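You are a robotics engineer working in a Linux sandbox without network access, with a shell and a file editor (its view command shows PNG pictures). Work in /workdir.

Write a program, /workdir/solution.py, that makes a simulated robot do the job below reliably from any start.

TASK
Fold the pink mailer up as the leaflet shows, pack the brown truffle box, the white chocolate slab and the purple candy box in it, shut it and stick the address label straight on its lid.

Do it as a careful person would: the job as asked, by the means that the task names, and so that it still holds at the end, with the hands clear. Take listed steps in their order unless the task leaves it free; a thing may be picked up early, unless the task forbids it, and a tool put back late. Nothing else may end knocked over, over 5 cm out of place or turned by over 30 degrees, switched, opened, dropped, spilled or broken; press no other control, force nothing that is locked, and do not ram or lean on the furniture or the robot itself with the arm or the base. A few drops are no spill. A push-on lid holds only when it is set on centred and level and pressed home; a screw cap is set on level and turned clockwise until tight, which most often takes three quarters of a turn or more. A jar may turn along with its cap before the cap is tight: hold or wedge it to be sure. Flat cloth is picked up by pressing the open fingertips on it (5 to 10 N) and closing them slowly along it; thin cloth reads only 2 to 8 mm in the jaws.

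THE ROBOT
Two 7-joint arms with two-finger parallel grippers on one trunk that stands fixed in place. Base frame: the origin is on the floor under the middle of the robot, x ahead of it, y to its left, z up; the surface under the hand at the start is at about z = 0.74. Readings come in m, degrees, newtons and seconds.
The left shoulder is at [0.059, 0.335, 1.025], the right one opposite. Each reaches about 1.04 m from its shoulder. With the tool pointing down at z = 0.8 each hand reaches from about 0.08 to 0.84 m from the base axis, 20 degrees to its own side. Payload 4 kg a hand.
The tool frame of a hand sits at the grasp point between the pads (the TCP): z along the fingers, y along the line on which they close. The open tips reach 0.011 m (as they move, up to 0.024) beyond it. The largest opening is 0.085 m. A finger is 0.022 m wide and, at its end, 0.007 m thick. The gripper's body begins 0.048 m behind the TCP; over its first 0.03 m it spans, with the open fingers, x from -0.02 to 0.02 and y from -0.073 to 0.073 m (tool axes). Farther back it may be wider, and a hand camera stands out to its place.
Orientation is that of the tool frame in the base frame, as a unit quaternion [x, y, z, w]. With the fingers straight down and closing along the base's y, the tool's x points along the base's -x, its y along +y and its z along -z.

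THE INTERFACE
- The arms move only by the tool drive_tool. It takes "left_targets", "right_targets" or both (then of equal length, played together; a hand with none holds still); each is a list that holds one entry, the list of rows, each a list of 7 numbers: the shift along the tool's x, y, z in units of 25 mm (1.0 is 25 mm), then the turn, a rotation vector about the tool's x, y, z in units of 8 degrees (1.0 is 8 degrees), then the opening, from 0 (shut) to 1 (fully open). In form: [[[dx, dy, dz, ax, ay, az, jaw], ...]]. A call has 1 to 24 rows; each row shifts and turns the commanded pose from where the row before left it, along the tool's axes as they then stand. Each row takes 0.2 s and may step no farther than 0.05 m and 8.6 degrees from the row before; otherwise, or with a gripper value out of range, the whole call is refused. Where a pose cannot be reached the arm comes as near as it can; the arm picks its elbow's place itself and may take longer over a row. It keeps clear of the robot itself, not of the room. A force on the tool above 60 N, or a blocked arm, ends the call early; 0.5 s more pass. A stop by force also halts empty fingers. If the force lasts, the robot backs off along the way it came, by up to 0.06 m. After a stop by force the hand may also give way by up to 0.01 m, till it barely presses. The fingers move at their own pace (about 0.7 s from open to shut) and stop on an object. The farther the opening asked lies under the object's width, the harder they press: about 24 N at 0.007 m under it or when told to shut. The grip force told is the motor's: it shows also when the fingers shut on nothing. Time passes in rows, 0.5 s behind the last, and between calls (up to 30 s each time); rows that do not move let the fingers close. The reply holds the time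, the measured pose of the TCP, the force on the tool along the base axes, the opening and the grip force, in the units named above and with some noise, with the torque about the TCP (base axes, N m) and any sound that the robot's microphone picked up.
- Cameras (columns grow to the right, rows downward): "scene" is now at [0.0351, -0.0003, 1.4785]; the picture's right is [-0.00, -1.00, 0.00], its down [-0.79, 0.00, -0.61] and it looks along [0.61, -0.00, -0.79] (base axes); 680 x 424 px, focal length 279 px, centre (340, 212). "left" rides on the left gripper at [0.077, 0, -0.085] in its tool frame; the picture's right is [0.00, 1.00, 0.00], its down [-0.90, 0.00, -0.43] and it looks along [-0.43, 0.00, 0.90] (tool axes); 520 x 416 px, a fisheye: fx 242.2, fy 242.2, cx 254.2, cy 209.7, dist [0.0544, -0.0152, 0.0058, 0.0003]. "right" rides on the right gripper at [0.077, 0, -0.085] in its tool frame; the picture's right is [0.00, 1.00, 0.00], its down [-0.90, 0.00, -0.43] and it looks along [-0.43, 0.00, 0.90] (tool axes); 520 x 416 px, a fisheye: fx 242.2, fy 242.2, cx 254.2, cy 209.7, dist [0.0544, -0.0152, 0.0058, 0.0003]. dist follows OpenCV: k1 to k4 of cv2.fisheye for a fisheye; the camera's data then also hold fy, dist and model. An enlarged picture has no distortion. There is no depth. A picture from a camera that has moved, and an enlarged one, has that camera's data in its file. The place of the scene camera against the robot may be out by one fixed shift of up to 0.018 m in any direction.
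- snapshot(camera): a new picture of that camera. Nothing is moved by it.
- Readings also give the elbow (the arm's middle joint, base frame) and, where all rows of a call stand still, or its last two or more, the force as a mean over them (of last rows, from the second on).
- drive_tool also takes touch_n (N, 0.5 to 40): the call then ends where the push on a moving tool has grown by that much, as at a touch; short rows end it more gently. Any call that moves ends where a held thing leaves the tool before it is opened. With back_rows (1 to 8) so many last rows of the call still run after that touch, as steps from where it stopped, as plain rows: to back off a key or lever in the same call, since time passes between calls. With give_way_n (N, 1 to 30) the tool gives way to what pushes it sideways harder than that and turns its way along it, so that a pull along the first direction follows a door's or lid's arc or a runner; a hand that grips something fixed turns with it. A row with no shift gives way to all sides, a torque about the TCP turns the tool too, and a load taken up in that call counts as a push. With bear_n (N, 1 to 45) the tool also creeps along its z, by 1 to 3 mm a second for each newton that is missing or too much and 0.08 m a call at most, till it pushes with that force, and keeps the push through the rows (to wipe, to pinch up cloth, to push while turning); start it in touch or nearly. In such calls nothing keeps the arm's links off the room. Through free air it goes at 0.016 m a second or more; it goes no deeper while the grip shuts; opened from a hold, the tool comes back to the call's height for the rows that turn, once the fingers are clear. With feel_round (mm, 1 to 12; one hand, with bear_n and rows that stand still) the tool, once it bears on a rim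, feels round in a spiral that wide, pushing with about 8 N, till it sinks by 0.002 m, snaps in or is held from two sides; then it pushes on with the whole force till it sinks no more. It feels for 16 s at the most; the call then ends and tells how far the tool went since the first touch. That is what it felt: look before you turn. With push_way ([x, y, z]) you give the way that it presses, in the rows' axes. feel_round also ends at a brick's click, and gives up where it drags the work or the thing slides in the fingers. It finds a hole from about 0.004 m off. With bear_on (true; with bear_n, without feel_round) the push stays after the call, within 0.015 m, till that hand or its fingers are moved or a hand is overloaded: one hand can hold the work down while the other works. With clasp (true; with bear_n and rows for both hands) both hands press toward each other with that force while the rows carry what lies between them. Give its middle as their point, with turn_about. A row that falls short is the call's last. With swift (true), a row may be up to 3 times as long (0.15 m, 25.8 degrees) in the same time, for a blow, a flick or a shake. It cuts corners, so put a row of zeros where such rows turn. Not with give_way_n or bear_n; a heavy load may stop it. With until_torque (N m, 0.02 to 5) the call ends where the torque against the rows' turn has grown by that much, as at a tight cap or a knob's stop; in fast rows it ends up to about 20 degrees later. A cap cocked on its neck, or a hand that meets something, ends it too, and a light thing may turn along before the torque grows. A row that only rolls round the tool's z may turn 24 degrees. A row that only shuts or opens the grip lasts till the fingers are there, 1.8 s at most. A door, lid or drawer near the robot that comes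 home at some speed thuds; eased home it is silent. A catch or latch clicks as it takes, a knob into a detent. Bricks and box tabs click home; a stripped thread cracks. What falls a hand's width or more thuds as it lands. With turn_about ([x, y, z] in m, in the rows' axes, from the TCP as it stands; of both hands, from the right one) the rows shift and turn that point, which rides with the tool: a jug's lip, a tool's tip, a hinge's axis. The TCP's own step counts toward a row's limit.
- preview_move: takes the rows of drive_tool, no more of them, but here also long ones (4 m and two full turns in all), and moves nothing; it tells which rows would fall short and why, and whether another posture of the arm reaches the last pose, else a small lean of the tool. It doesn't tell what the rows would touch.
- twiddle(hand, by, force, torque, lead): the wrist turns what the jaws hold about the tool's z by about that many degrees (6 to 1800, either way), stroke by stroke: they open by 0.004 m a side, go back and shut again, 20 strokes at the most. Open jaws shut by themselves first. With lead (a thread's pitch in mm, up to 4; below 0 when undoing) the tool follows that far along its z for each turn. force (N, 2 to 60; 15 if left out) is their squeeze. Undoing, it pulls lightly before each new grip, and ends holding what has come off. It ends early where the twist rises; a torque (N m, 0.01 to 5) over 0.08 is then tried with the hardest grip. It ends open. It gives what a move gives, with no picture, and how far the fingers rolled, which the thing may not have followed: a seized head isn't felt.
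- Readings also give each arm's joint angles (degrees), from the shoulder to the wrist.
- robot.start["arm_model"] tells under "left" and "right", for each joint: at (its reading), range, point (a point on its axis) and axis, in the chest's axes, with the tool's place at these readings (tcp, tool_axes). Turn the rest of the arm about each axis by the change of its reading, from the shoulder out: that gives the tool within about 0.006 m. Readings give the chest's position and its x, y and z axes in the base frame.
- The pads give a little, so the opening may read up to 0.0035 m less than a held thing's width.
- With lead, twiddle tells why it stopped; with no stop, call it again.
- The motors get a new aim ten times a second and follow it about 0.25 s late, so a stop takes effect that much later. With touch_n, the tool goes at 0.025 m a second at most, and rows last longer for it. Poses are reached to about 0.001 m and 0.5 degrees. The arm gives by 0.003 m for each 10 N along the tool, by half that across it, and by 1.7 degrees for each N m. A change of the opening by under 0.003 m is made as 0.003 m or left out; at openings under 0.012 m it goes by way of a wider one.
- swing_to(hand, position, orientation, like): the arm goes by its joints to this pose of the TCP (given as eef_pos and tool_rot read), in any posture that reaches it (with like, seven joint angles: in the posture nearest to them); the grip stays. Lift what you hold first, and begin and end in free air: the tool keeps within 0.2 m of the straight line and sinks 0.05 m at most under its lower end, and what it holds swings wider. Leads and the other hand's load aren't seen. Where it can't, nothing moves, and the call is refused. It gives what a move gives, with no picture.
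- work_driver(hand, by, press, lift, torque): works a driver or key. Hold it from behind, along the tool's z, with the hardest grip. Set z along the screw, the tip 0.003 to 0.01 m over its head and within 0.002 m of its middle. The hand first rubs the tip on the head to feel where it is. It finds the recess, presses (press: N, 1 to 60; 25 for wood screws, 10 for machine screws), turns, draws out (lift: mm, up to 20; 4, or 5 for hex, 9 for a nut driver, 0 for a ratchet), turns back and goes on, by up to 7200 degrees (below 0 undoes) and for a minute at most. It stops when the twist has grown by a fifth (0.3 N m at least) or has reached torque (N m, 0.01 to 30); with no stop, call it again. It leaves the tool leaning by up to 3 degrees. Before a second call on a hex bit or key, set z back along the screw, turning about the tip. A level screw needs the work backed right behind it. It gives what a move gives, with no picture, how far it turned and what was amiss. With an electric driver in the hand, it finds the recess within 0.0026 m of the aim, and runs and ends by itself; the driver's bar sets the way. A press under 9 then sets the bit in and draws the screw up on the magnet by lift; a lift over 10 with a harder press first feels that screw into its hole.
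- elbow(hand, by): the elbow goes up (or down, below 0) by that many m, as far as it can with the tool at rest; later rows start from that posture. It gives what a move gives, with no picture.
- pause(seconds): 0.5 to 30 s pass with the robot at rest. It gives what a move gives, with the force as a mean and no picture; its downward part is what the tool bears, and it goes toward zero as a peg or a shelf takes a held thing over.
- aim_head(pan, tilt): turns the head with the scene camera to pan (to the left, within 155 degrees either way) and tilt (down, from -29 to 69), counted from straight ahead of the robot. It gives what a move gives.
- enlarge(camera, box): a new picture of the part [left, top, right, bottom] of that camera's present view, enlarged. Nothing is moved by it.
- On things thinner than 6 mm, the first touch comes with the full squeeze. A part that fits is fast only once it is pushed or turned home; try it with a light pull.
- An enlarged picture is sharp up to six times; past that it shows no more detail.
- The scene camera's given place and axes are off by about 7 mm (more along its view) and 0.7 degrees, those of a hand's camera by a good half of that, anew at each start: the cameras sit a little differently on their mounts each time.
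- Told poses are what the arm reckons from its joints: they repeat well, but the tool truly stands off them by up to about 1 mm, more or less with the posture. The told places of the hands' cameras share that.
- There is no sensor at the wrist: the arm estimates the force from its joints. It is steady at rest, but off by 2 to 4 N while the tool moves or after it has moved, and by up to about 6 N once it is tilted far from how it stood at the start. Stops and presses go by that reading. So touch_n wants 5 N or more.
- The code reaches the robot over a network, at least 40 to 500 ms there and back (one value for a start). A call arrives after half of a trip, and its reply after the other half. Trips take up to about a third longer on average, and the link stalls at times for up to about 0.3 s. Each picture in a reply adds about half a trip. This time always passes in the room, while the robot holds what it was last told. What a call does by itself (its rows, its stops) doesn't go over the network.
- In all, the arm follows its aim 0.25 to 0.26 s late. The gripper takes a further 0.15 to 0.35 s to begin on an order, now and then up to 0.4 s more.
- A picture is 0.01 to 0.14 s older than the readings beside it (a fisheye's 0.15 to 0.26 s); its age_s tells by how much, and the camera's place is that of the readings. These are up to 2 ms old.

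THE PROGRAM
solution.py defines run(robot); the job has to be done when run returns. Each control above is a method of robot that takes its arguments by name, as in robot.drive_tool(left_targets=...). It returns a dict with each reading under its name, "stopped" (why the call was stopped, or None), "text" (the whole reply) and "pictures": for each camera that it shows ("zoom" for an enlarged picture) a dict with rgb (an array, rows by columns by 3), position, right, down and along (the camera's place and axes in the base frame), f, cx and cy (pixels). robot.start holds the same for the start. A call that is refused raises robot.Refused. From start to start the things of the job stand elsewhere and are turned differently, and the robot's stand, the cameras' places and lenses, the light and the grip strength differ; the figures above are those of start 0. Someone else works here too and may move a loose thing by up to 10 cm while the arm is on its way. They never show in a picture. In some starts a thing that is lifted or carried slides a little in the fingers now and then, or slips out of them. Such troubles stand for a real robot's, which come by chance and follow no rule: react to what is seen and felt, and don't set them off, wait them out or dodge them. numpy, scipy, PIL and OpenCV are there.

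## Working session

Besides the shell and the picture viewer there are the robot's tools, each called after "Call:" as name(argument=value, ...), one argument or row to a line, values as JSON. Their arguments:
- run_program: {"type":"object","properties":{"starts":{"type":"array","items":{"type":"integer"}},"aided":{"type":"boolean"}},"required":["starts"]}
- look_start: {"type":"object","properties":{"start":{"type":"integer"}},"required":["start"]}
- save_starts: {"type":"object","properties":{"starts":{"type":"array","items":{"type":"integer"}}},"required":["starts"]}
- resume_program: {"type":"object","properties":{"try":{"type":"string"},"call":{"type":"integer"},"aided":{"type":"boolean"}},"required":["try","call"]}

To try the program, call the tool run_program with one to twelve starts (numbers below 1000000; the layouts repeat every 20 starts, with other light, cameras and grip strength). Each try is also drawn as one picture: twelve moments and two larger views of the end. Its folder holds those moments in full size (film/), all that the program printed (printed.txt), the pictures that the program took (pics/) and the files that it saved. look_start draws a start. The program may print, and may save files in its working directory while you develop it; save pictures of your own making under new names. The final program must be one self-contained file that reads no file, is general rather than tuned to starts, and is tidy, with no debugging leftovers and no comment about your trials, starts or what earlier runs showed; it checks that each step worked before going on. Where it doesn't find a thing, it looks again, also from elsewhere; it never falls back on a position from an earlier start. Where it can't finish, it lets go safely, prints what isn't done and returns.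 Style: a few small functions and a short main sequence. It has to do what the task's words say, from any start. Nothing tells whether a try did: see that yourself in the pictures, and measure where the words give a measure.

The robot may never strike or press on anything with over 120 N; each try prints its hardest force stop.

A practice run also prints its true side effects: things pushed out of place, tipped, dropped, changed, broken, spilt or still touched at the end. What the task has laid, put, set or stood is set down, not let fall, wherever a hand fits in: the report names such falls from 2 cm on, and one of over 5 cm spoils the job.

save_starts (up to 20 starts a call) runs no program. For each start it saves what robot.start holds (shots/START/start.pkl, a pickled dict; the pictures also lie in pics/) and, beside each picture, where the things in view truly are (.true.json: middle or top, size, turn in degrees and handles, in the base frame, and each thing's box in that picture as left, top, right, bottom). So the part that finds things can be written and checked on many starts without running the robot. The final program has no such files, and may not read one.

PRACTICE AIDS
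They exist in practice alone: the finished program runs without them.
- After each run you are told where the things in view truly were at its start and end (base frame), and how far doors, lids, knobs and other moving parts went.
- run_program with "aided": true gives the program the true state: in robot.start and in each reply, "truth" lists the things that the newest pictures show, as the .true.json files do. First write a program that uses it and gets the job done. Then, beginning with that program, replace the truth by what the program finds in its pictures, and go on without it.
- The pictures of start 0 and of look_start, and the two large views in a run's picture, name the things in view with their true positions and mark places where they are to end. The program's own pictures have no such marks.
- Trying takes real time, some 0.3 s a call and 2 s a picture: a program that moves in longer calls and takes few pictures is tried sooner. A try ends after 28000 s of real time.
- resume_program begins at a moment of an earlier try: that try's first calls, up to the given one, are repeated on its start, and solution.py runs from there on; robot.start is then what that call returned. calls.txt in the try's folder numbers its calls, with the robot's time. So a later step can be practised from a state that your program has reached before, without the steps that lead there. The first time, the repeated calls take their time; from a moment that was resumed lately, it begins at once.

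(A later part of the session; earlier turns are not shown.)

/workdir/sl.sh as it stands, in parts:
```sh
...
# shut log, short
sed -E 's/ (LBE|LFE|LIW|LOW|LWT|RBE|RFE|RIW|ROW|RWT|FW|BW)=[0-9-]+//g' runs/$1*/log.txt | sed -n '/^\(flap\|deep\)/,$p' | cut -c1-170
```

```bash
cd /workdir; cat src/e_fold.py
```

```text
SCOOP = 0.05                          # opening while one finger works on an edge
HOME = Frame((0, 0, 0), 0)

# Room that the card, and a hand at work on it, take on the board: rectangles (x0, y0, x1, y1).
BLANK = [(-0.1, -0.14, 0.116, 0.14), (-0.057, -0.227, 0.057, 0.227), (0.12, -0.135, 0.21, 0.135),
         (0.2, -0.078, 0.285, 0.078)]
FLAP_ROOM = BLANK + [(0.28, 0.03, 0.335, 0.06), (-0.16, -0.12, -0.1, 0.0)]
SIDE_ROOM = {"left": [(-0.057, -0.227, 0.057, 0.227), (-0.035, 0.2, -0.005, 0.278), (-0.11, 0.09, 0.11, 0.19),
                      (0.03, -0.24, 0.13, -0.09)],
             "right": [(-0.057, -0.227, 0.057, 0.1), (-0.05, -0.36, 0.01, -0.2), (-0.11, -0.31, 0.13, -0.09)]}


class Hinge(Frame):
    """A level crease: x runs out along the flat panel; lean is outward, roll is +-90 (jaws across it)."""

    def __init__(self, box, x, y, outward, roll):
        super().__init__(box.point(x, y, CARD / 2), box.yaw + outward)
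        self.roll = roll

    def at(self, xz, lean, width, spot=(0, 0, TIP)):
        return self.pose((xz[0], 0, xz[1]), attitude(self.roll, lean), width, spot)

    def pad(self, xz, lean, depth=0.0, width=SCOOP, finger=1):
        """The pad of the outer finger (or the inner one, -1) at xz, that far up from its tip."""
        return self.at(xz, lean, width, (0, -finger * np.sign(self.roll) * width / 2, finger_reach(width) - depth))

    def pinch(self, angle, radius=0.03, width=0.0, base=(0, 0)):
        return self.at(base + polar(radius, angle), 90 - angle, width)

    def behind(self, angle, lean, gap=0.0, radius=0.05):
        """The shut fingertip against the outside of the panel, when that stands at this angle."""
        back, up = (np.interp(angle, [90, 170], ends) for ends in ([0.0075, 0.002], [0.005, 0.001]))
        return self.at(polar(radius, angle) + polar(back + gap, angle - 90), lean, 0, (0, 0, TIP - up))


def roomy(scene, shape, x, y, yaw, turns=(0,), poses=()):
    """The place near a wanted one where a shape keeps clear of the things about and the hands reach their poses."""
    things, shape, middle = scene.obstacles(), np.array(shape), scene.board.origin[0]

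    def cost(box):
        local = box.local(things)[:, None, :2]
        clear = np.maximum(shape[:, :2] - local, local - shape[:, 2:]).max(axis=2).min()
        wrists = [(hand, box.point(*pose[0]), box.point(*wrist_at(pose))) for hand, pose in poses]
        short = sum(strain(hand, wrist) + 3 * max(0, middle - 0.212 - tip[0]) + max(0, wrist[0] - middle - 0.2)
                    for hand, tip, wrist in wrists)
        return np.linalg.norm(box.origin[:2] - (x, y)) + 0.002 * abs(box.yaw - yaw) + 4 * short - 12 * min(clear, 0.012)
    shifts = np.arange(-0.1, 0.101, 0.01)
    return min((Frame((x + dx, y + dy, scene.top), yaw + by) for dx in shifts for dy in shifts for by in turns), key=cost)


def way_to(scene, shape, goal):
    """Places by which the mailer slides and turns to a goal."""
    box = scene.box
    count = int(abs(goal.yaw - box.yaw) / 15) + 2
    return [roomy(scene, shape, *(box.origin + t * (goal.origin - box.origin))[:2], box.yaw + t * (goal.yaw - box.yaw))
            for t in np.arange(1, count) / count] + [goal]


def lift_edge(arms, hand, hinge, length, push, holds):
    """Pushes on a flat panel's edge and takes it up by friction, which leaves it bent up."""
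    floor, reach = -CARD / 2 - 0.001, length - push
    start = hinge.pad((length + 0.007, floor), 8)
    arms.move({hand: [raised(start, z) for z in (0.03, 0.009, 0.003, 0)],
               **{holder: [raised(pose, z) for z in (0.012, 0.002, -0.008)] for holder, pose in holds.items()}})
    arms.go(hand, hinge.pad((reach, floor), 8),
            *[hinge.pad(polar(reach, t) * (1, 1.05) - (0, CARD / 2), 8) for t in (5, 10, 16, 23, 30, 37, 44, 51)], step=0.007)
    arms.log("lift")  #dev


def scoop(arms, hand, hinge, length, angle):
    """Gets a finger under a lifted panel, raises it to an angle and pinches it."""
    lean = max(90 - angle - 2, 20)
    under = [hinge.pad(polar(length - 0.0025, t), max(min(lean, 78 - t), 90 - angle - 2), np.interp(t, [20, 70], [0.014, 0.026]))
             for t in np.linspace(20, angle - 12, 2 + (angle > 60) * 3)]
    arms.go(hand, hinge.pad((length - 0.011, 0.044), 14), hinge.pad((length + 0.008, 0.028), (14 + lean) / 2),
            hinge.pad((length + 0.005, 0.006), lean), *under,
            hinge.pinch(angle, length - 0.028, 0.02), *stay(hinge.pinch(angle, length - 0.028), 0.6), step=0.02)
    arms.log("pinch")  #dev


def take_edge(arms, scene, hand, panel, crease, length, push, angle, holds=lambda box: {}):
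    """Takes a flat panel up by its edge into a pinch, while the other hand holds the card down."""
    def hover(box):
        return {hand: raised(Hinge(box, *crease).pad((length + 0.007, 0), 8), 0.1),
                **{holder: raised(pose, 0.035) for holder, pose in holds(box).items()}}
    for more in (0, 0.003, 0.006, 0):
        box = scene.approach(hand, MAILER, hover)
        lift_edge(arms, hand, Hinge(box, *crease), length, push + more, holds(box))
        scoop(arms, hand, Hinge(box, *crease), length, angle)
        if arms.holds(hand, CARD):
            return box
        arms.go(hand, arms.backed(hand, 0.05, SCOOP))
        scene.folds[panel] = (12, 15)
    raise Failed(f"no hold on the mailer's {panel} panel")


def side_hold(box):
    """The right hand's shut tip on the near side panel, leaning out, and toward the lid if it is short of room."""
    poses = [box.pose((-0.015, 0.15, 0), attitude(-90, lean, toward), 0) for lean, toward in ((26, 90), (28, 70), (31, 55))]
    return {"right": min(poses, key=lambda pose: strain("right", wrist_at(pose)))}


def swung_lid(box, wall, lid, flap):
    """The hand that pinches the flap, for angles of the back wall, the lid and the flap."""
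    return Hinge(box, HALF_X, 0.05, 0, 90).pinch(wall + lid + flap, FLAP - 0.028, 0, polar(BACK, wall) + polar(LID, wall + lid))


def behind_lid(box):
    return Hinge(box, HALF_X, 0.05, 0, 90).at((0.17, 0.095), 63, 0)


def front_grip(box, angle=90, width=0.0, back=0.0):
    """The right hand on the front wall, on its own side of the notch and leaning to that side."""
    R = turn((0, 1, 0), angle - 90) @ attitude(-90, 23, -90)
    x, z = polar(0.038, angle)
    return box.pose(vec(-HALF_X - x, -0.048, z + CARD / 2) - back * R[:, 2], R, width)


def side_grip(box, hand="left", width=0.0, x=-0.025, z=0.026, lean=12):
    """A hand astride the double wall on its side."""
    return box.pose((x, SIDE[hand] * (HALF_Y - RIM / 2), z), attitude(0, lean, 180), width)


def side_crease(hand, y=HALF_Y):
    return -0.02, SIDE[hand] * y, 90 * SIDE[hand], -90 * SIDE[hand]


def front_crease(box):
    """The hand that best reaches the flat front wall, and how it meets that wall's crease."""
    hand = min(HANDS[::-1], key=lambda hand: strain(hand, wrist_at(Hinge(box, -HALF_X, 0, 180, 90).pad((WALL, 0), 20)))
               + 0.01 * (hand == "right" and not -20 < box.yaw < 120))
    roll = min((-90, 90), key=lambda roll: max(abs(yaw + 180 + roll - 360 * (hand == "right" or roll > 0) - 150 * SIDE[hand])
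                                               for yaw in (box.yaw, 90)))
    return hand, (-HALF_X, 0.03 * SIDE[hand], 180, roll)


def raise_front(arms, scene):
    """Raises the front wall, and by it turns the blank till its lid lies to the left."""
    hand, crease = front_crease(scene.box)
    holder = other(hand)

    def holds(box):
        toward = box.yaw + np.clip(wrap(90 * SIDE[holder] - box.yaw), -90, 90)
        return {holder: (box.point(0.01, crease[1], 0) + 0.01 * unit(toward), attitude(toward, 47, toward), 0)}

    def pinch(box, angle, width=0.0):
        return Hinge(box, *crease).pinch(angle, WALL - 0.028, width)
    arms.expect("FW LFE RFE")  #dev
    box = take_edge(arms, scene, hand, "front", crease, WALL, 0.011, 76, holds)
    arms.fly({holder: [arms.backed(holder, 0.06), parked(holder)]})
    poses = [("left", swung_lid(HOME, 92, 10, -2)), ("left", behind_lid(HOME)), (hand, pinch(HOME, 88)),
             ("right", HOME.pose((-0.015, 0.15, 0), attitude(-90, 28, 70))), ("right", front_grip(HOME, 62, 0, 0.06))]
    goal = roomy(scene, FLAP_ROOM, 0.55, scene.board.origin[1] - 0.06, 90, (-30, -20, -10, 0, 10, 20), poses)
    places = way_to(scene, BLANK, goal)
    arms.expect_none(places, BLANK)  #dev
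    arms.go(hand, pinch(box, 104), *[pinch(place, 104) for place in places], *stay(pinch(goal, 104), 2.6 - 0.4 * len(places)),
            pinch(goal, 88), *jaws(0.03), raised(pinch(goal, 88, 0.03), 0.06), step=0.03)
    scene.places[MAILER], scene.folds["front"] = Frame(goal.point(0.012, 0, 0), goal.yaw), (57, 8)
    arms.log("turned")  #dev
    arms.expect("", FW=57)  #dev
    arms.fly({"right": [parked("right")]})
    scene.approach("left", MAILER, lambda box: {"left": viewing("left", box.point(0.1, 0, 0), box.yaw + 90, 0.32)})
    if abs(scene.box.yaw - goal.yaw) > 25:
        raise Failed("the mailer slipped while it was turned")


def crease_back(arms, box):
    """Presses the back wall so far over that it springs back upright."""
    back = Hinge(box, HALF_X, 0.05, 0, 90)

    def behind(angle, gap=0.0):
        return back.behind(angle, np.interp(angle, [60, 90, 140, 170], [64, 52, 26, 10]), gap, np.interp(angle, [70, 125], [0.059, 0.05]))
    arms.sweep(range(60, 171, 10), "right")  #dev
    arms.go("left", behind_lid(box), behind(55, 0.01), *[behind(t) for t in (*range(60, 140, 10), *range(140, 169, 4))])
    arms.log("peak")  #dev
    arms.go("left", *[behind(t) for t in np.linspace(168, 178, 7)], *stay(behind(178), 3.4))
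    arms.log("held")  #dev
    arms.go("left", *[behind(t) for t in np.linspace(178, 90, 7)[1:]], back.at((0.08, 0.08), 50, 0))
    arms.log("rest")  #dev
    arms.expect("", BW=90, L=0, FW=50, LBE=-42, RBE=-42)  #dev


def raise_back(arms, scene):
    """Takes the lid up by its flap, then creases the back wall."""
    arms.expect("TF L BW LLW RLW LBE RBE", FW=60)  #dev
    box = take_edge(arms, scene, "left", "flap", (HALF_X + BACK + LID, 0.05, 0, 90), FLAP, 0.012, 48, side_hold)
    arms.go("left", *[swung_lid(box, 92 * t, 10 * min(1, 4 * t), 48 - 50 * t) for t in np.linspace(0, 1, 13)[1:]],
            *stay(swung_lid(box, 92, 10, -2), 2.0))
    arms.log("swing")  #dev
    arms.sweep((60, 75, 92), "right")  #dev
    arms.go("left", *[swung_lid(box, wall, 10, 0) for wall in (82, 73, 64)], *jaws(0.03))
    arms.expect("", BW=56, TF=10)  #dev
    arms.fly({"left": [arms.backed("left", 0.05), box.pose((0.286, 0.05, 0.2), attitude(90, 45), 0), behind_lid(box)]})
    scene.folds.update({"back": (91, 6), "lid": (0, 2), "flap": (11, 6), "left back ear": (-38, 15), "right back ear": (-38, 15)})
    for attempt in range(2):
        crease_back(arms, box)
        box = scene.approach("left", MAILER, lambda box: {"left": box.pose((0.24, 0.06, 0.16), attitude(90, 25, 0), 0)})
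        if scene.angles["back"] > 80:
            return arms.park("left")
    raise Failed("the back wall does not stay up")


def slide_for(arms, scene, worker, grip):
    """Slides the box in one hand's grip to where the other hand has room to work."""
    side, hand = SIDE[worker], other(worker)
    poses = [(hand, grip(HOME)), (worker, HOME.pose((0.02, 0.06 * side, 0.02), attitude(0, 34, 145 * side))),
             (worker, HOME.pose((-0.09, 0.12 * side, 0.02), attitude(0, 20, 90 * side))),
             (worker, HOME.pose((-0.02, 0.08 * side, 0.1), attitude(0, 14, -90 * side))), (worker, side_grip(HOME, worker, 0, 0.03, 0.02, 40)),
             *[("left", HOME.pose((0.115, 0.18, 0.12), attitude(0, 56, 72)))] * (worker == "left")]
    goal = roomy(scene, SIDE_ROOM[worker], 0.45, scene.board.origin[1] + 0.04 - 0.045 * side, 3 * side, (0, 9 * side, -6 * side), poses)
    shape = BLANK[:2] if worker == "left" else SIDE_ROOM[worker][:1]
    places = way_to(scene, shape, goal)
    arms.expect_none(places, shape)  #dev
    arms.go(hand, *[grip(place) for place in places], raised(grip(goal), -0.009), step=0.03)
    scene.places[MAILER] = goal
    arms.log("carried")  #dev


def release(arms, box, hand):
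    """Opens a hand that holds a wall and takes it up and out to its side."""
    side = SIDE[hand]
    arms.expect("FW LFE LBE RFE RBE LOW LWT LIW ROW RWT RIW")  #dev
    arms.go(hand, arms.shifted(hand, (0, 0, 0.009)), *jaws(0.025, 0.6), arms.backed(hand, 0.04), arms.backed(hand, 0.085))
    arms.fly({hand: [box.pose((-0.04, 0.18 * side, 0.13), attitude(20 * side, 20, 100 * side), 0)]})


def take_front(arms, scene):
    """Pinches the front wall, stands it up and turns the box by it till the lid is at the far side."""
    for attempt in range(3):
        box = scene.approach("right", MAILER, lambda box: {"right": front_grip(box, 62, 0.04, 0.09)}, arms.backed("right", 0.07))
        angle = np.clip(scene.angles["front"] + 4, 54, 80)
        arms.expect("FW")  #dev
        arms.go("right", front_grip(box, angle, 0.04, 0.045), front_grip(box, angle, 0.04), *stay(front_grip(box, angle), 1.0))
        arms.log("pinch")  #dev
        if arms.holds("right", CARD):
            slide_for(arms, scene, "left", front_grip)
        if arms.holds("right", CARD):
            return scene.folds.update({"front": (89, 1), "back": (86, 5)})
        arms.go("right", *jaws(0.04))
    raise Failed("no hold on the front wall")


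def take_side(arms, scene):
    """Takes the box over by its finished left wall and makes room for the right hand."""
    arms.expect("FW LOW LWT LIW LFE LBE RFE RBE")  #dev
    arms.go("left", *stay(side_grip(scene.box), 0.8))
    arms.log("astride")  #dev
    if not arms.holds("left", DOUBLE):
        raise Failed("no hold on the left wall")
    release(arms, scene.box, "right")
    slide_for(arms, scene, "right", side_grip)


def fold_ears(arms, scene, hand):
    """Turns in the two ears on a hand's side, each so far that it springs back to a right angle."""
    side = SIDE[hand]

    def behind(end, angle):
        along, across = turn((0, 0, end * side), angle) @ (0, side, 0), turn((0, 0, end * side), angle) @ (end, 0, 0)
        c, s = np.abs(unit(angle)[:2])
        p = vec(end * HALF_X, side * EAR_Y, 0.023) + np.interp(angle, [30, 80], [0.043, 0.038]) * along
        lean, toward = (np.interp(angle, [70, 110, 160], v) for v in ([44, 38, 34], [92, 125, 145])) if end > 0 else (20, 90)
        return scene.box.pose(p + (CARD / 2 + 0.011 * c + 0.0065 * s) * across, attitude(12 * side, lean, toward * side), 0, (0, 0, TIP - 0.004))

    def at(x, y, z, lean, toward=90, roll=12):
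        return scene.box.pose((x, y * side, z), attitude(roll * side, lean, toward * side), 0)
    c = hand[0].upper()  #dev
    arms.expect("FW", FW=90)  #dev
    scene.approach(hand, MAILER, lambda box: {hand: at(0.04, 0.2, 0.14, 30, 90, 25)})
    arms.go(hand, at(0.115, 0.16, 0.1, 40, 85), at(0.115, 0.125, 0.065, 43, 85), at(0.115, 0.11, 0.022, 43, 85))
    arms.expect(f"FW {c}BE")  #dev
    arms.go(hand, *[behind(1, t) for t in np.linspace(-20, 172, 10)])
    arms.log("ear", [hand])  #dev
    arms.go(hand, *stay(behind(1, 168), 2.6), *[behind(1, t) for t in (120, 90, 60)], at(0, 0.16, 0.045, 25), at(-0.1, 0.165, 0.035, 20))
    arms.expect(f"FW {c}FE", **{c + "BE": 88})  #dev
    arms.go(hand, *[behind(-1, t) for t in np.linspace(-35, 160, 10)])
    arms.log("ear", [hand])  #dev
    arms.go(hand, *stay(behind(-1, 160), 2.2), *[behind(-1, t) for t in (120, 90, 60)], at(0, 0.15, 0.05, 22))
    arms.expect("FW", **{c + "FE": 88})  #dev
    arms.log("eared", [hand])  #dev
    scene.folds.update({hand + " front ear": (88, 4), hand + " back ear": (88, 4)})


def raise_side(arms, scene, hand):
    """Takes a side panel up by its edge and creases its outer wall."""
    c = hand[0].upper()  #dev
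    arms.expect(f"FW {c}IW {c}WT {c}OW")  #dev
    box = take_edge(arms, scene, hand, hand + " inner", side_crease(hand, HALF_Y + OUTER + RIM), INNER, 0.009, 48)

    def swung(wall, panel):
        return Hinge(box, *side_crease(hand)).pinch(panel, INNER - 0.028, 0, polar(OUTER + RIM - 0.004 * min(1, wall / 30), wall))
    arms.go(hand, *[swung(t, np.interp(t, [0, 45, 90], [48, 82, 94])) for t in np.linspace(0, 88, 11)[1:]],
            *stay(swung(88, 94), 1.0), swung(75, 86), swung(60, 76), *jaws(0.03))
    arms.log("up", [hand])  #dev
    arms.go(hand, arms.backed(hand, 0.045))
    arms.expect(f"FW {c}IW", **{c + "OW": 52, c + "IW": 18})  #dev
    scene.folds.update({hand + " outer": (52, 8), hand + " inner": (17, 8)})


def straighten_back(arms, scene):
    """Nudges the back wall upright: while it leans out, its ear stands in the way of the side wall's rim."""
    def finger(x, y, z, lean=56, toward=72):
        return scene.box.pose((x, y, z), attitude(0, lean, toward), 0, (0.011, 0, TIP))
    way = [finger(0.05, 0.22, 0.15, 35, 80), finger(0.105, 0.18, 0.12), finger(0.095, 0.075, 0.105)]
    arms.expect("FW", BW=81)  #dev
    arms.fly({"left": way})
    arms.expect("FW L LLW")  #dev
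    arms.go("left", *stay(finger(HALF_X + 0.0055, 0.075, 0.105), 0.6), step=0.006)
    arms.log("nudged", ["left"])  #dev
    arms.expect("FW L LLW", BW=88)  #dev
    arms.fly({"left": way[::-1]})
    scene.folds["back"] = (87, 3)


def roll_side(arms, box, hand):
    """Rolls a raised side wall over the ears and squeezes it; tells whether it lies double."""
    outer = Hinge(box, *side_crease(hand))
    c = hand[0].upper()  #dev
    arms.go(hand, outer.at((0.1, 0.14), 20, 0), outer.at((0.12, 0.07), 45, 0), outer.behind(35, 52, 0.008))
    arms.expect(f"FW {c}IW {c}WT {c}OW {c}FE")  #dev

    def inner_pad(*way):
        return [outer.pad((x, z), lean, 0, width, -1) for x, z, lean, width in way]
    arms.go(hand, *[outer.behind(t, np.interp(t, [40, 90], [52, 20])) for t in (45, 55, 65, 75, 85, 90)],
            *inner_pad((0.007, 0.06, 22, 0.012), (0.007, 0.066, 22, 0.03), (0.007, 0.072, 22, 0.045), (0.007, 0.076, 22, 0.05),
                       (0.007, 0.078, 22, 0.05)))
    arms.log("outer", [hand])  #dev
    arms.go(hand, *inner_pad((-0.008, 0.088, 26, 0.05), (-0.025, 0.088, 30, 0.05), (-0.038, 0.076, 30, 0.05),
                             (-0.042, 0.062, 22, 0.049), (-0.041, 0.044, 13, 0.045), (-0.036, 0.027, 5, 0.039),
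                             (-0.032, 0.014, 0, 0.035)), step=0.01)
    arms.log("down", [hand])  #dev
    for start in (0.035, 0.026, 0.022):
        # the fingers rise as they shut, which lifts the tabs over the floor
        arms.go(hand, *[outer.at((0.002 - max(width, 0.011) / 2, z), 0, width) for width, z in
                        zip(np.linspace(start, 0, 7), np.linspace(0.014, 0.028, 7))], outer.at((-RIM / 2, 0.028), 0, 0),
                *stay(outer.at((-RIM / 2, 0.021), 0, 0), 0.4))
        arms.log("squeeze", [hand])  #dev
        if arms.holds(hand, DOUBLE - 0.001):
            return True
        arms.go(hand, *jaws(0.028, 0.6), outer.at((-0.012, 0.014), 0, 0.028))
    return False


def latch_side(arms, box, hand):
    """Guides the rolled wall between the fingers and presses on its rim with the palm; tells whether both tabs click."""
    def leant(z, width):
        return side_grip(box, hand, width, 0.03, z, 40)
    c = hand[0].upper()  #dev
    arms.expect(f"FW {c}IW {c}WT {c}OW {c}FE {c}BE", **{c + "OW": 90, c + "IW": 90, c + "WT": 90})  #dev
    arms.go(hand, *jaws(0.015, 0.4), side_grip(box, hand, 0.015, 0.005, 0.026, 20))
    for width, depth in ((0.0095, 0.001), (0.0095, -0.005), (0.0088, -0.006), (0.0099, -0.006), (0.008, -0.006)):
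        if arms.clicks >= 2:
            break
        arms.go(hand, *stay(leant(0.028, 0.015), 0.6), *stay(leant(0.026, width), 0.8),
                *[leant(z, width) for z in np.linspace(0.016, depth, 5)], leant(depth, width))
        arms.log("palm", [hand])  #dev
        arms.clicks += 2 * arms.fake  #dev
    arms.go(hand, leant(0.024, None), *jaws(0.025, 0.4), side_grip(box, hand, 0.025))
    return arms.clicks >= 2


def fold_side(arms, scene, hand):
    """Folds one side wall over its ears and locks it; leaves the hand astride it."""
    arms.clicks = 0
    fold_ears(arms, scene, hand)
    raise_side(arms, scene, hand)
    if hand == "left":
        straighten_back(arms, scene)
    box = scene.approach(hand, MAILER, lambda box: {hand: Hinge(box, *side_crease(hand)).at((0.1, 0.14), 20, 0)})
    for attempt in range(3):
        if roll_side(arms, box, hand) and latch_side(arms, box, hand):
            scene.folds.update({f"{hand} {panel}": (90, 0) for panel in ("outer", "rim", "inner", "front ear", "back ear")})
            return scene.folds.update({"front": (89.5, 0), "back": (89, 1)})
        arms.go(hand, *jaws(0.03, 0.6), arms.shifted(hand, (0, 0, 0.11)))
    raise Failed(f"the {hand} wall does not lock")


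def fold_box(arms, scene):
    raise_front(arms, scene)
    raise_back(arms, scene)
    take_front(arms, scene)
    fold_side(arms, scene, "left")
    take_side(arms, scene)
    fold_side(arms, scene, "right")
    release(arms, scene.box, "right")
    arms.fly({"right": [parked("right")]})
    goal = scene.middle
    arms.expect_none([goal], [(-0.06, -0.135, 0.06, 0.135)])  #dev
    arms.go("left", side_grip(scene.box), side_grip(goal), raised(side_grip(goal), -0.009), step=0.03)
    scene.places[MAILER] = goal
    release(arms, goal, "left")
    arms.log("folded")  #dev
```

```bash
cd /workdir; cut -c1-230 runs/058_start91/log.txt | sed -n 1,200p | grep -v '^way' | tail -62
```

```text
  see 07l mailer 0.99 0.1s err -2.9,-0.2,-0.6 was -0.1,-0.3,0.2
lift     t47 l -71,30,45 F-8,-0,4 w51.8 r 11,20,10 F-6,-4,39 w0.0 | d3,0,1 y1 BW=0 FW=45
pinch    t52 l -64,30,38 F0,1,2 w2.9 r 11,20,10 F-6,-4,39 w0.0 | d3,0,1 y1 BW=0 FW=75
turned   t62 l -70,29,96 F0,1,-0 w29.9 | d2,-1,1 y-1 BW=-0 FW=56
  see 08l mailer 1.00 0.1s err -1.3,1.2,-0.6 was -2.3,0.5,1.0 front=54
  see 09l mailer 1.05 0.1s err -1.3,2.0,-0.5 was -1.3,1.2,-0.6 front=56
lift     t74 l 241,46,39 F15,-4,7 w52.9 r -15,150,6 F-6,5,43 w0.0 | d-2,-3,2 y-1 FW=55 TF=44
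pinch    t78 l 243,51,22 F-5,-1,0 w2.9 r -15,149,7 F-5,4,43 w0.0 | d-0,-3,2 y-1 FW=55 TF=43
NOTE t81 left hand out of reach, approached as far as the arm can: row 11 (row 11: the arm would meet the other arm; short by 0.025 m and 3.0 degrees) [34.0, 39.0, -27.0, 68.0, 19.0, 79.0, -48.0]
swing    t81 l 76,50,199 F2,2,-2 w3.2 r -14,149,7 F-4,3,42 w0.0 | d0,-3,6 y-1 tilt1 FW=55 LOW=-6 LWT=4 L=8 TF=8
NOTE t82 left hand out of reach, approached as far as the arm can: row 1 (row 1: the arm would meet the other arm; short by 0.013 m and 1.0 degrees) [34.0, 39.0, -27.0, 68.0, 19.0, 79.0, -48.0]
NOTE t84 stopped in row 3 (left hand): the held thing left the tool
peak     t91 l 8,48,19 F3,1,6 w0.0 r -15,148,8 F-2,-2,7 w0.0 | d-60,1,1 y-18 BW=130 FW=54
held     t97 l 5,48,15 F7,2,13 w0.0 r -15,148,8 F-2,-2,7 w0.0 | d-60,1,1 y-18 BW=139 FW=54 LBE=-7
rest     t100 l 136,49,82 F-0,1,-0 w0.0 r -15,149,7 F-2,-1,6 w0.0 | d-60,2,6 y-19 tilt2 BW=77 FW=54 LOW=-9 LWT=7
  see 10l mailer 0.60 0.7s err -4.5,1.4,-1.0 was 57.3,17.1,18.5 front=57 back=83 lid=-1
  see 11l mailer 0.51 0.3s err -6.5,4.4,-1.8 was -4.5,1.4,-1.0 front=57 back=82 lid=0
  see 12r mailer 0.73 0.4s err 0.6,-0.5,-0.3 was -6.5,4.4,-1.8 front=54 back=79 lid=1
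NOTE t114 stopped in row 5 (right hand): the force on the tool passed its limit at 69 N (the readings are from after the stop)
pinch    t114 r -92,-64,63 F-1,0,2 w18.7 | d-1,0,6 y0 tilt2 BW=77 FW=54
  see 13r mailer 0.70 0.3s err 1.7,-1.0,-0.4 was 0.6,-0.5,-0.3 front=53 back=78 lid=1
NOTE t119 stopped in row 5 (right hand): the force on the tool passed its limit at 66 N (the readings are from after the stop)
pinch    t119 r -91,-64,63 F-0,-1,-2 w4.7 | d3,4,5 y0 tilt2 BW=76 FW=55
NOTE t122 stopped in row 11 (right hand): the held thing left the tool
carried  t124 r -56,-48,31 F-1,-0,2 w0.0 | d61,11,3 y18 tilt1 BW=71 FW=43 LOW=-4
NOTE t128 right hand out of reach, approached as far as the arm can: row 3 (row 3: joint 4 at its end (1 is at the shoulder); short by 0.021 m and 9.0 degrees) [-60.0, 32.0, -73.0, 144.0, 61.0, 9.0, 33.0]
  see 14r mailer 0.68 0.8s err -11.5,-1.5,0.0 was -64.2,8.6,-18.0 front=58 back=87 lid=0
  see 15r mailer 0.83 0.3s err 0.1,-1.2,0.1 was -11.5,-1.5,0.0 front=46 back=73 lid=0
pinch    t137 r -79,-49,33 F-1,1,2 w2.9 | d-2,1,5 y1 tilt1 BW=70 FW=53
carried  t140 r -54,-47,36 F2,0,14 w3.2 | d3,1,2 y0 BW=69 FW=89
  see 16l mailer 0.51 0.3s err -2.2,-1.1,-0.2 was -3.0,-0.8,0.0 back=93 lid=-0
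ear      t148 l 39,53,20 F2,2,1 w0.0 | d1,1,1 y0 BW=68 FW=89 LBE=158 LWT=9
ear      t158 l -30,57,20 F1,2,-3 w0.0 | d2,1,1 y0 BW=67 FW=89 LBE=87 LFE=160 LWT=9
eared    t162 l -0,150,51 F-1,0,-1 w0.0 | d2,1,1 y0 FW=89 LBE=87 LFE=90 LWT=9
  see 17l mailer 0.77 0.3s err -3.0,-1.0,-0.5 was -2.2,-1.1,-0.2 back=67 lid=-1
lift     t168 l -20,172,43 F1,4,-0 w50.8 r -54,-49,36 F1,-2,15 w3.2 | d3,-1,1 y1 FW=89 LBE=87 LFE=90 LIW=14 LWT=38
pinch    t172 l -20,180,27 F1,-7,1 w3.2 r -54,-48,36 F1,-2,15 w3.2 | d2,0,1 y1 FW=89 LBE=87 LFE=90 LIW=14 LWT=30
up       t178 l -20,134,91 F2,1,0 w29.9 | d3,1,1 y1 FW=89 LBE=87 LFE=90 LOW=54 LWT=15
nudged   t184 l 72,74,103 F1,2,-3 w0.0 | d5,-10,1 y-6 FW=92 LBE=87 LLW=83 LOW=40 LWT=16
  see 18l mailer 0.36 1.7s MISSED was -1.9,3.9,1.5
  see 19l mailer 0.60 0.4s err -3.3,-3.1,0.1 was -1.9,3.9,1.5 back=89 lid=0
  see 20l mailer 0.42 1.9s MISSED was -3.4,-4.0,-0.9
outer    t201 l -20,122,67 F0,1,-1 w50.0 | d2,4,1 y1 FW=90 LBE=89 LFE=90 LOW=88 LWT=20
down     t205 l -19,74,25 F-2,-0,18 w61.6 | d2,4,1 y1 BW=58 FW=90 LBE=89 LFE=90 LIW=105 LOW=89 LWT=20
NOTE t208 stopped in row 8 (left hand): the held thing left the tool
squeeze  t209 l -20,80,37 F-3,-4,23 w49.7 | d2,7,2 y1 BW=60 FW=89 LBE=89 LFE=90 LIW=108 LOW=89 LWT=23
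squeeze  t215 l -21,84,30 F-2,-3,16 w51.5 | d2,11,1 y2 BW=61 FW=89 LBE=90 LFE=90 LIW=110 LOW=90 LWT=27
squeeze  t220 l -21,83,31 F-2,-4,15 w51.5 | d2,11,1 y2 BW=62 FW=89 LBE=90 LFE=90 LIW=109 LOW=90 LWT=27
NOTE t225 stopped in row 6 (left hand): the held thing left the tool
outer    t232 l -20,121,68 F-1,1,-1 w50.0 | d4,8,5 y1 tilt2 FW=89 LBE=87 LFE=90 LIW=64 LLW=41 LOW=80 LWT=25
down     t235 l -18,77,30 F-3,9,27 w40.7 | d4,4,1 y1 BW=63 FW=89 LBE=92 LFE=90 LIW=106 LOW=90 LWT=31
squeeze  t238 l -19,84,30 F-1,-1,13 w38.5 | d3,9,2 y2 BW=63 FW=89 LBE=89 LFE=90 LIW=111 LOW=89 LWT=29
squeeze  t243 l -19,85,31 F-1,-2,12 w37.1 | d3,9,2 y1 BW=64 FW=89 LBE=89 LFE=90 LIW=111 LOW=89 LWT=30
squeeze  t248 l -19,85,31 F-0,-1,13 w37.1 | d3,9,2 y1 BW=64 FW=89 LBE=89 LFE=90 LIW=111 LOW=89 LWT=30
NOTE t254 stopped in row 6 (left hand): the held thing left the tool
outer    t261 l -20,122,67 F-1,3,-1 w50.4 | d4,9,9 y1 tilt4 FW=89 LBE=92 LFE=90 LIW=65 LLW=41 LOW=90 LWT=24
down     t264 l -19,78,31 F-6,10,29 w40.7 | d4,4,2 y1 BW=65 FW=88 LBE=92 LFE=90 LIW=106 LOW=90 LWT=31
squeeze  t267 l -20,84,31 F-3,-2,14 w39.6 | d4,9,2 y2 BW=65 FW=88 LBE=89 LFE=90 LIW=110 LOW=89 LWT=28
squeeze  t273 l -19,84,32 F-0,-2,14 w39.2 | d4,9,2 y1 BW=65 FW=89 LBE=89 LFE=90 LIW=110 LOW=89 LWT=28
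squeeze  t278 l -19,84,32 F-3,-0,14 w38.5 | d4,9,2 y1 BW=66 FW=88 LBE=89 LFE=90 LIW=110 LOW=89 LWT=28
NOTE t280 left hand out of reach, approached as far as the arm can: row 1 (row 1: the arm can't take that pose from this posture; short by 0.0 m and 3.0 degrees) [31.0, 46.0, -22.0, 88.0, 18.0, 47.0, 118.0]
NOTE t282 stopped in row 6 (left hand): the held thing left the tool
```

View /workdir/runs/058_start91/film.png

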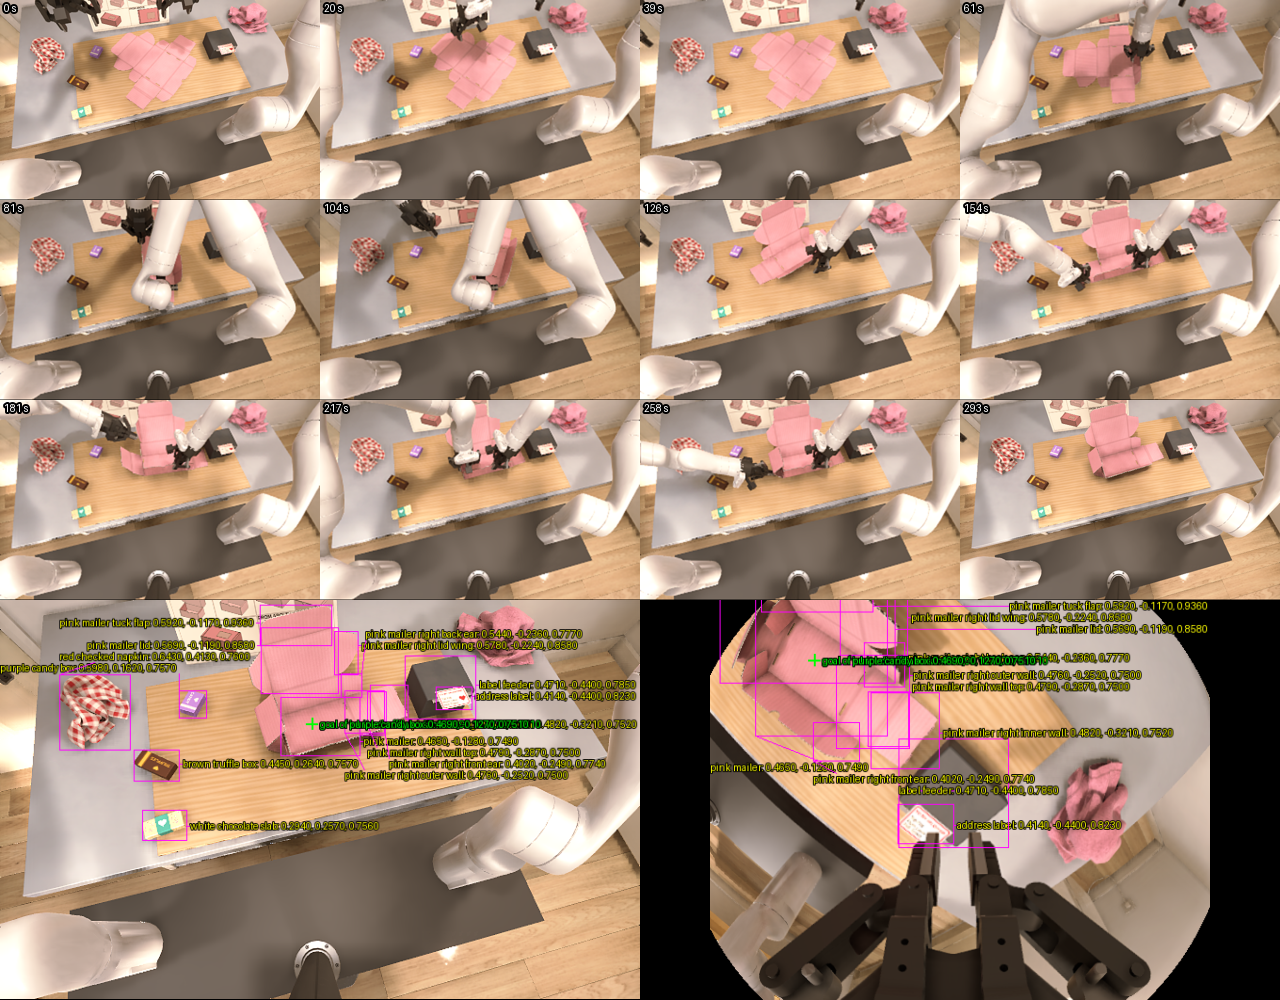

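```bash
cd /workdir; for s in 84 99; do echo == $s; grep -E '^(palm|squeeze|folded|deep|shut|end)' runs/058_start$s/log.txt | sed -E 's/ (LBE|LFE|RBE|RFE)=[0-9-]+//g' | cut -c1-190; done; echo; grep NOTE runs/058_start83/log.txt | cut -c1-250; echo; sed -n '/^folded/,$p' runs/058_start93/log.txt | sed -E 's/ (LBE|LFE|LIW|LOW|LWT|RBE|RFE|RIW|ROW|RWT|FW|BW)=[0-9-]+//g' | cut -c1-170
```

```text
== 84
squeeze  t198 l -19,89,23 F1,1,-1 w9.2 | d2,-1,2 y0 BW=87 FW=90 LIW=109 LOW=90 LWT=71
palm     t205 l 31,89,17 F-7,1,38 w10.9 | d2,-1,1 y0 BW=88 FW=89 LIW=86 LOW=90 LWT=94
squeeze  t275 r -19,-90,25 F-1,-3,4 w9.2 | d0,-0,1 y-0 LIW=88 LOW=90 LWT=93 RIW=100 ROW=90 RWT=81
folded   t293 l -40,179,130 F0,-1,-0 w0.0 | d2,-2,1 y0 FW=90 LIW=88 LOW=90 LWT=92 TF=11
deep     t505 l 58,63,141 F-4,1,11 w3.1 | d1,-0,2 y0 tilt1 BW=89 LIW=90 LOW=90 LWT=89 TF=11
squeezed t520 l 58,63,141 F-3,2,13 w2.8 r 56,-64,132 F-3,-3,-4 w6.4 | d0,-0,2 y-1 LWT=89 RIW=98 RLW=172 ROW=90 RWT=81 TF=54
shut     t573 l 23,4,181 F-1,1,1 w16.0 | d-1,-0,1 y0 BW=91 FW=89 LIW=90 LLW=89 LWT=89 L=91 RIW=98 RLW=92 RWT=81 TF=88
end      t612 l 26,4,181 F-1,-0,0 w0.0 | d-2,-1,1 y0 BW=91 FW=89 LIW=90 LLW=89 LWT=89 L=91 RLW=92 RWT=81 TF=88
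== 99
squeeze  t175 l -21,91,21 F-3,2,2 w9.6 | d1,1,4 y-0 tilt1 BW=90 FW=88 LIW=100 LOW=90 LWT=80
squeeze  t241 r -19,-90,22 F-0,-2,-1 w9.2 | d0,0,3 y1 LIW=99 LOW=90 LWT=82 RIW=109 ROW=90 RWT=71
palm     t248 r 31,-89,18 F-8,-7,36 w9.9 | d0,0,2 y1 LIW=99 LOW=90 LWT=82 RIW=86 ROW=90 RWT=94
folded   t262 l -40,181,129 F-1,0,0 w0.0 | d-1,1,2 y0 FW=89 LIW=97 LOW=90 LWT=82 TF=12
deep     t365 l 57,64,141 F-2,2,8 w3.3 | d1,-0,3 y0 BW=90 FW=89 LIW=97 LOW=90 LWT=82 TF=12
squeezed t378 l 58,63,140 F-1,1,7 w3.3 r 57,-63,133 F2,0,0 w5.9 | d1,-0,2 y0 LWT=82 RIW=86 RLW=172 ROW=90 RWT=93 TF=54
shut     t425 l 24,-0,181 F-2,1,1 w15.5 | d0,1,2 y0 BW=91 FW=89 LIW=97 LLW=91 LWT=82 L=91 RIW=87 RLW=93 RWT=93 TF=88
end      t460 l 24,3,181 F-1,1,0 w0.0 | d0,-0,2 y0 BW=91 FW=89 LIW=97 LLW=91 LWT=82 L=92 RLW=93 RWT=93 TF=88

NOTE t26 stopped in row 2 (left hand): the force on the tool changed by as much as was asked; the commanded pose now lies on the row's line, as far along as the tool got
NOTE t84 left hand out of reach, approached as far as the arm can: row 12 (row 12: the arm would meet the other arm; short by 0.008 m and 1.0 degrees) [43.0, 48.0, -17.0, 48.0, 19.0, 91.0, -45.0]
NOTE t190 heard: click, click
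NOTE t263 heard: click, click
NOTE t304 stopped in row 1 (left hand): the force on the tool changed by as much as was asked; the commanded pose now lies on the row's line, as far along as the tool got
NOTE t319 stopped in row 2 (left hand): the force on the tool changed by as much as was asked; the commanded pose now lies on the row's line, as far along as the tool got
NOTE t388 stopped in row 2 (left hand): the force on the tool changed by as much as was asked; the commanded pose now lies on the row's line, as far along as the tool got
NOTE t401 stopped in row 2 (left hand): the force on the tool changed by as much as was asked; the commanded pose now lies on the row's line, as far along as the tool got
NOTE t413 stopped in row 2 (left hand): the force on the tool changed by as much as was asked; the commanded pose now lies on the row's line, as far along as the tool got
NOTE t469 stopped in row 5 (left hand): the held thing left the tool
NOTE t471 left hand out of reach, approached as far as the arm can: row 1 (row 1: joint 6, 7 at its end (1 is at the shoulder); short by 0.007 m and 5.0 degrees) [70.0, 85.0, 72.0, 135.0, -156.0, 117.0, 175.0]
NOTE t474 left hand out of reach, approached as far as the arm can: row 1 (row 1: joint 6, 7 at its end (1 is at the shoulder); short by 0.007 m and 5.0 degrees) [70.0, 85.0, 71.0, 135.0, -158.0, 118.0, 176.0]
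NOTE t484 left hand out of reach, approached as far as the arm can: row 5 (row 5: joint 6, 7 at its end (1 is at the shoulder); short by 0.029 m and 0.0 degrees) [71.0, 85.0, 71.0, 136.0, -157.0, 117.0, 176.0]

folded   t265 l -40,181,129 F-2,-2,2 w0.0 | d2,-0,1 y0 TF=11
  see 18l mailer 1.02 0.2s err -0.7,-0.7,-0.3 was -2.0,0.0,0.0 lid=-1
  see 19l truffle 0.929 0.7s err 0.4,1.9,-1.0 was 0.7,0.9,0.0
  see 20l truffle 0.894 0.7s err 0.4,1.6,-1.0 was 0.4,1.9,-1.0
took     t276 | d1,1,1 y0
  see 21l mailer 0.99 0.2s err -1.5,2.1,-0.3 was -0.7,-0.7,-0.3 lid=0
  in hand 0.81 [-2.4  0.  -0. ]
set      t286 l 8,-16,4 F-2,0,7 w40.0 | d1,1,1 y0
  see 22l mailer 0.96 0.2s err 1.1,1.5,-0.4 was -0.7,-0.7,-0.3 lid=-1
  see 22l truffle 0.260 0.9s MISSED was -2.2,-46.6,-89.0
  see 23l truffle 0.272 0.9s MISSED was -2.2,-46.6,-89.0
  see 24l truffle 0.302 0.9s MISSED was -2.2,-46.6,-89.0
  see 25l truffle 0.241 0.8s MISSED was -2.2,-46.6,-89.0
  see 26l truffle 0.289 0.8s MISSED was -2.2,-46.6,-89.0
```

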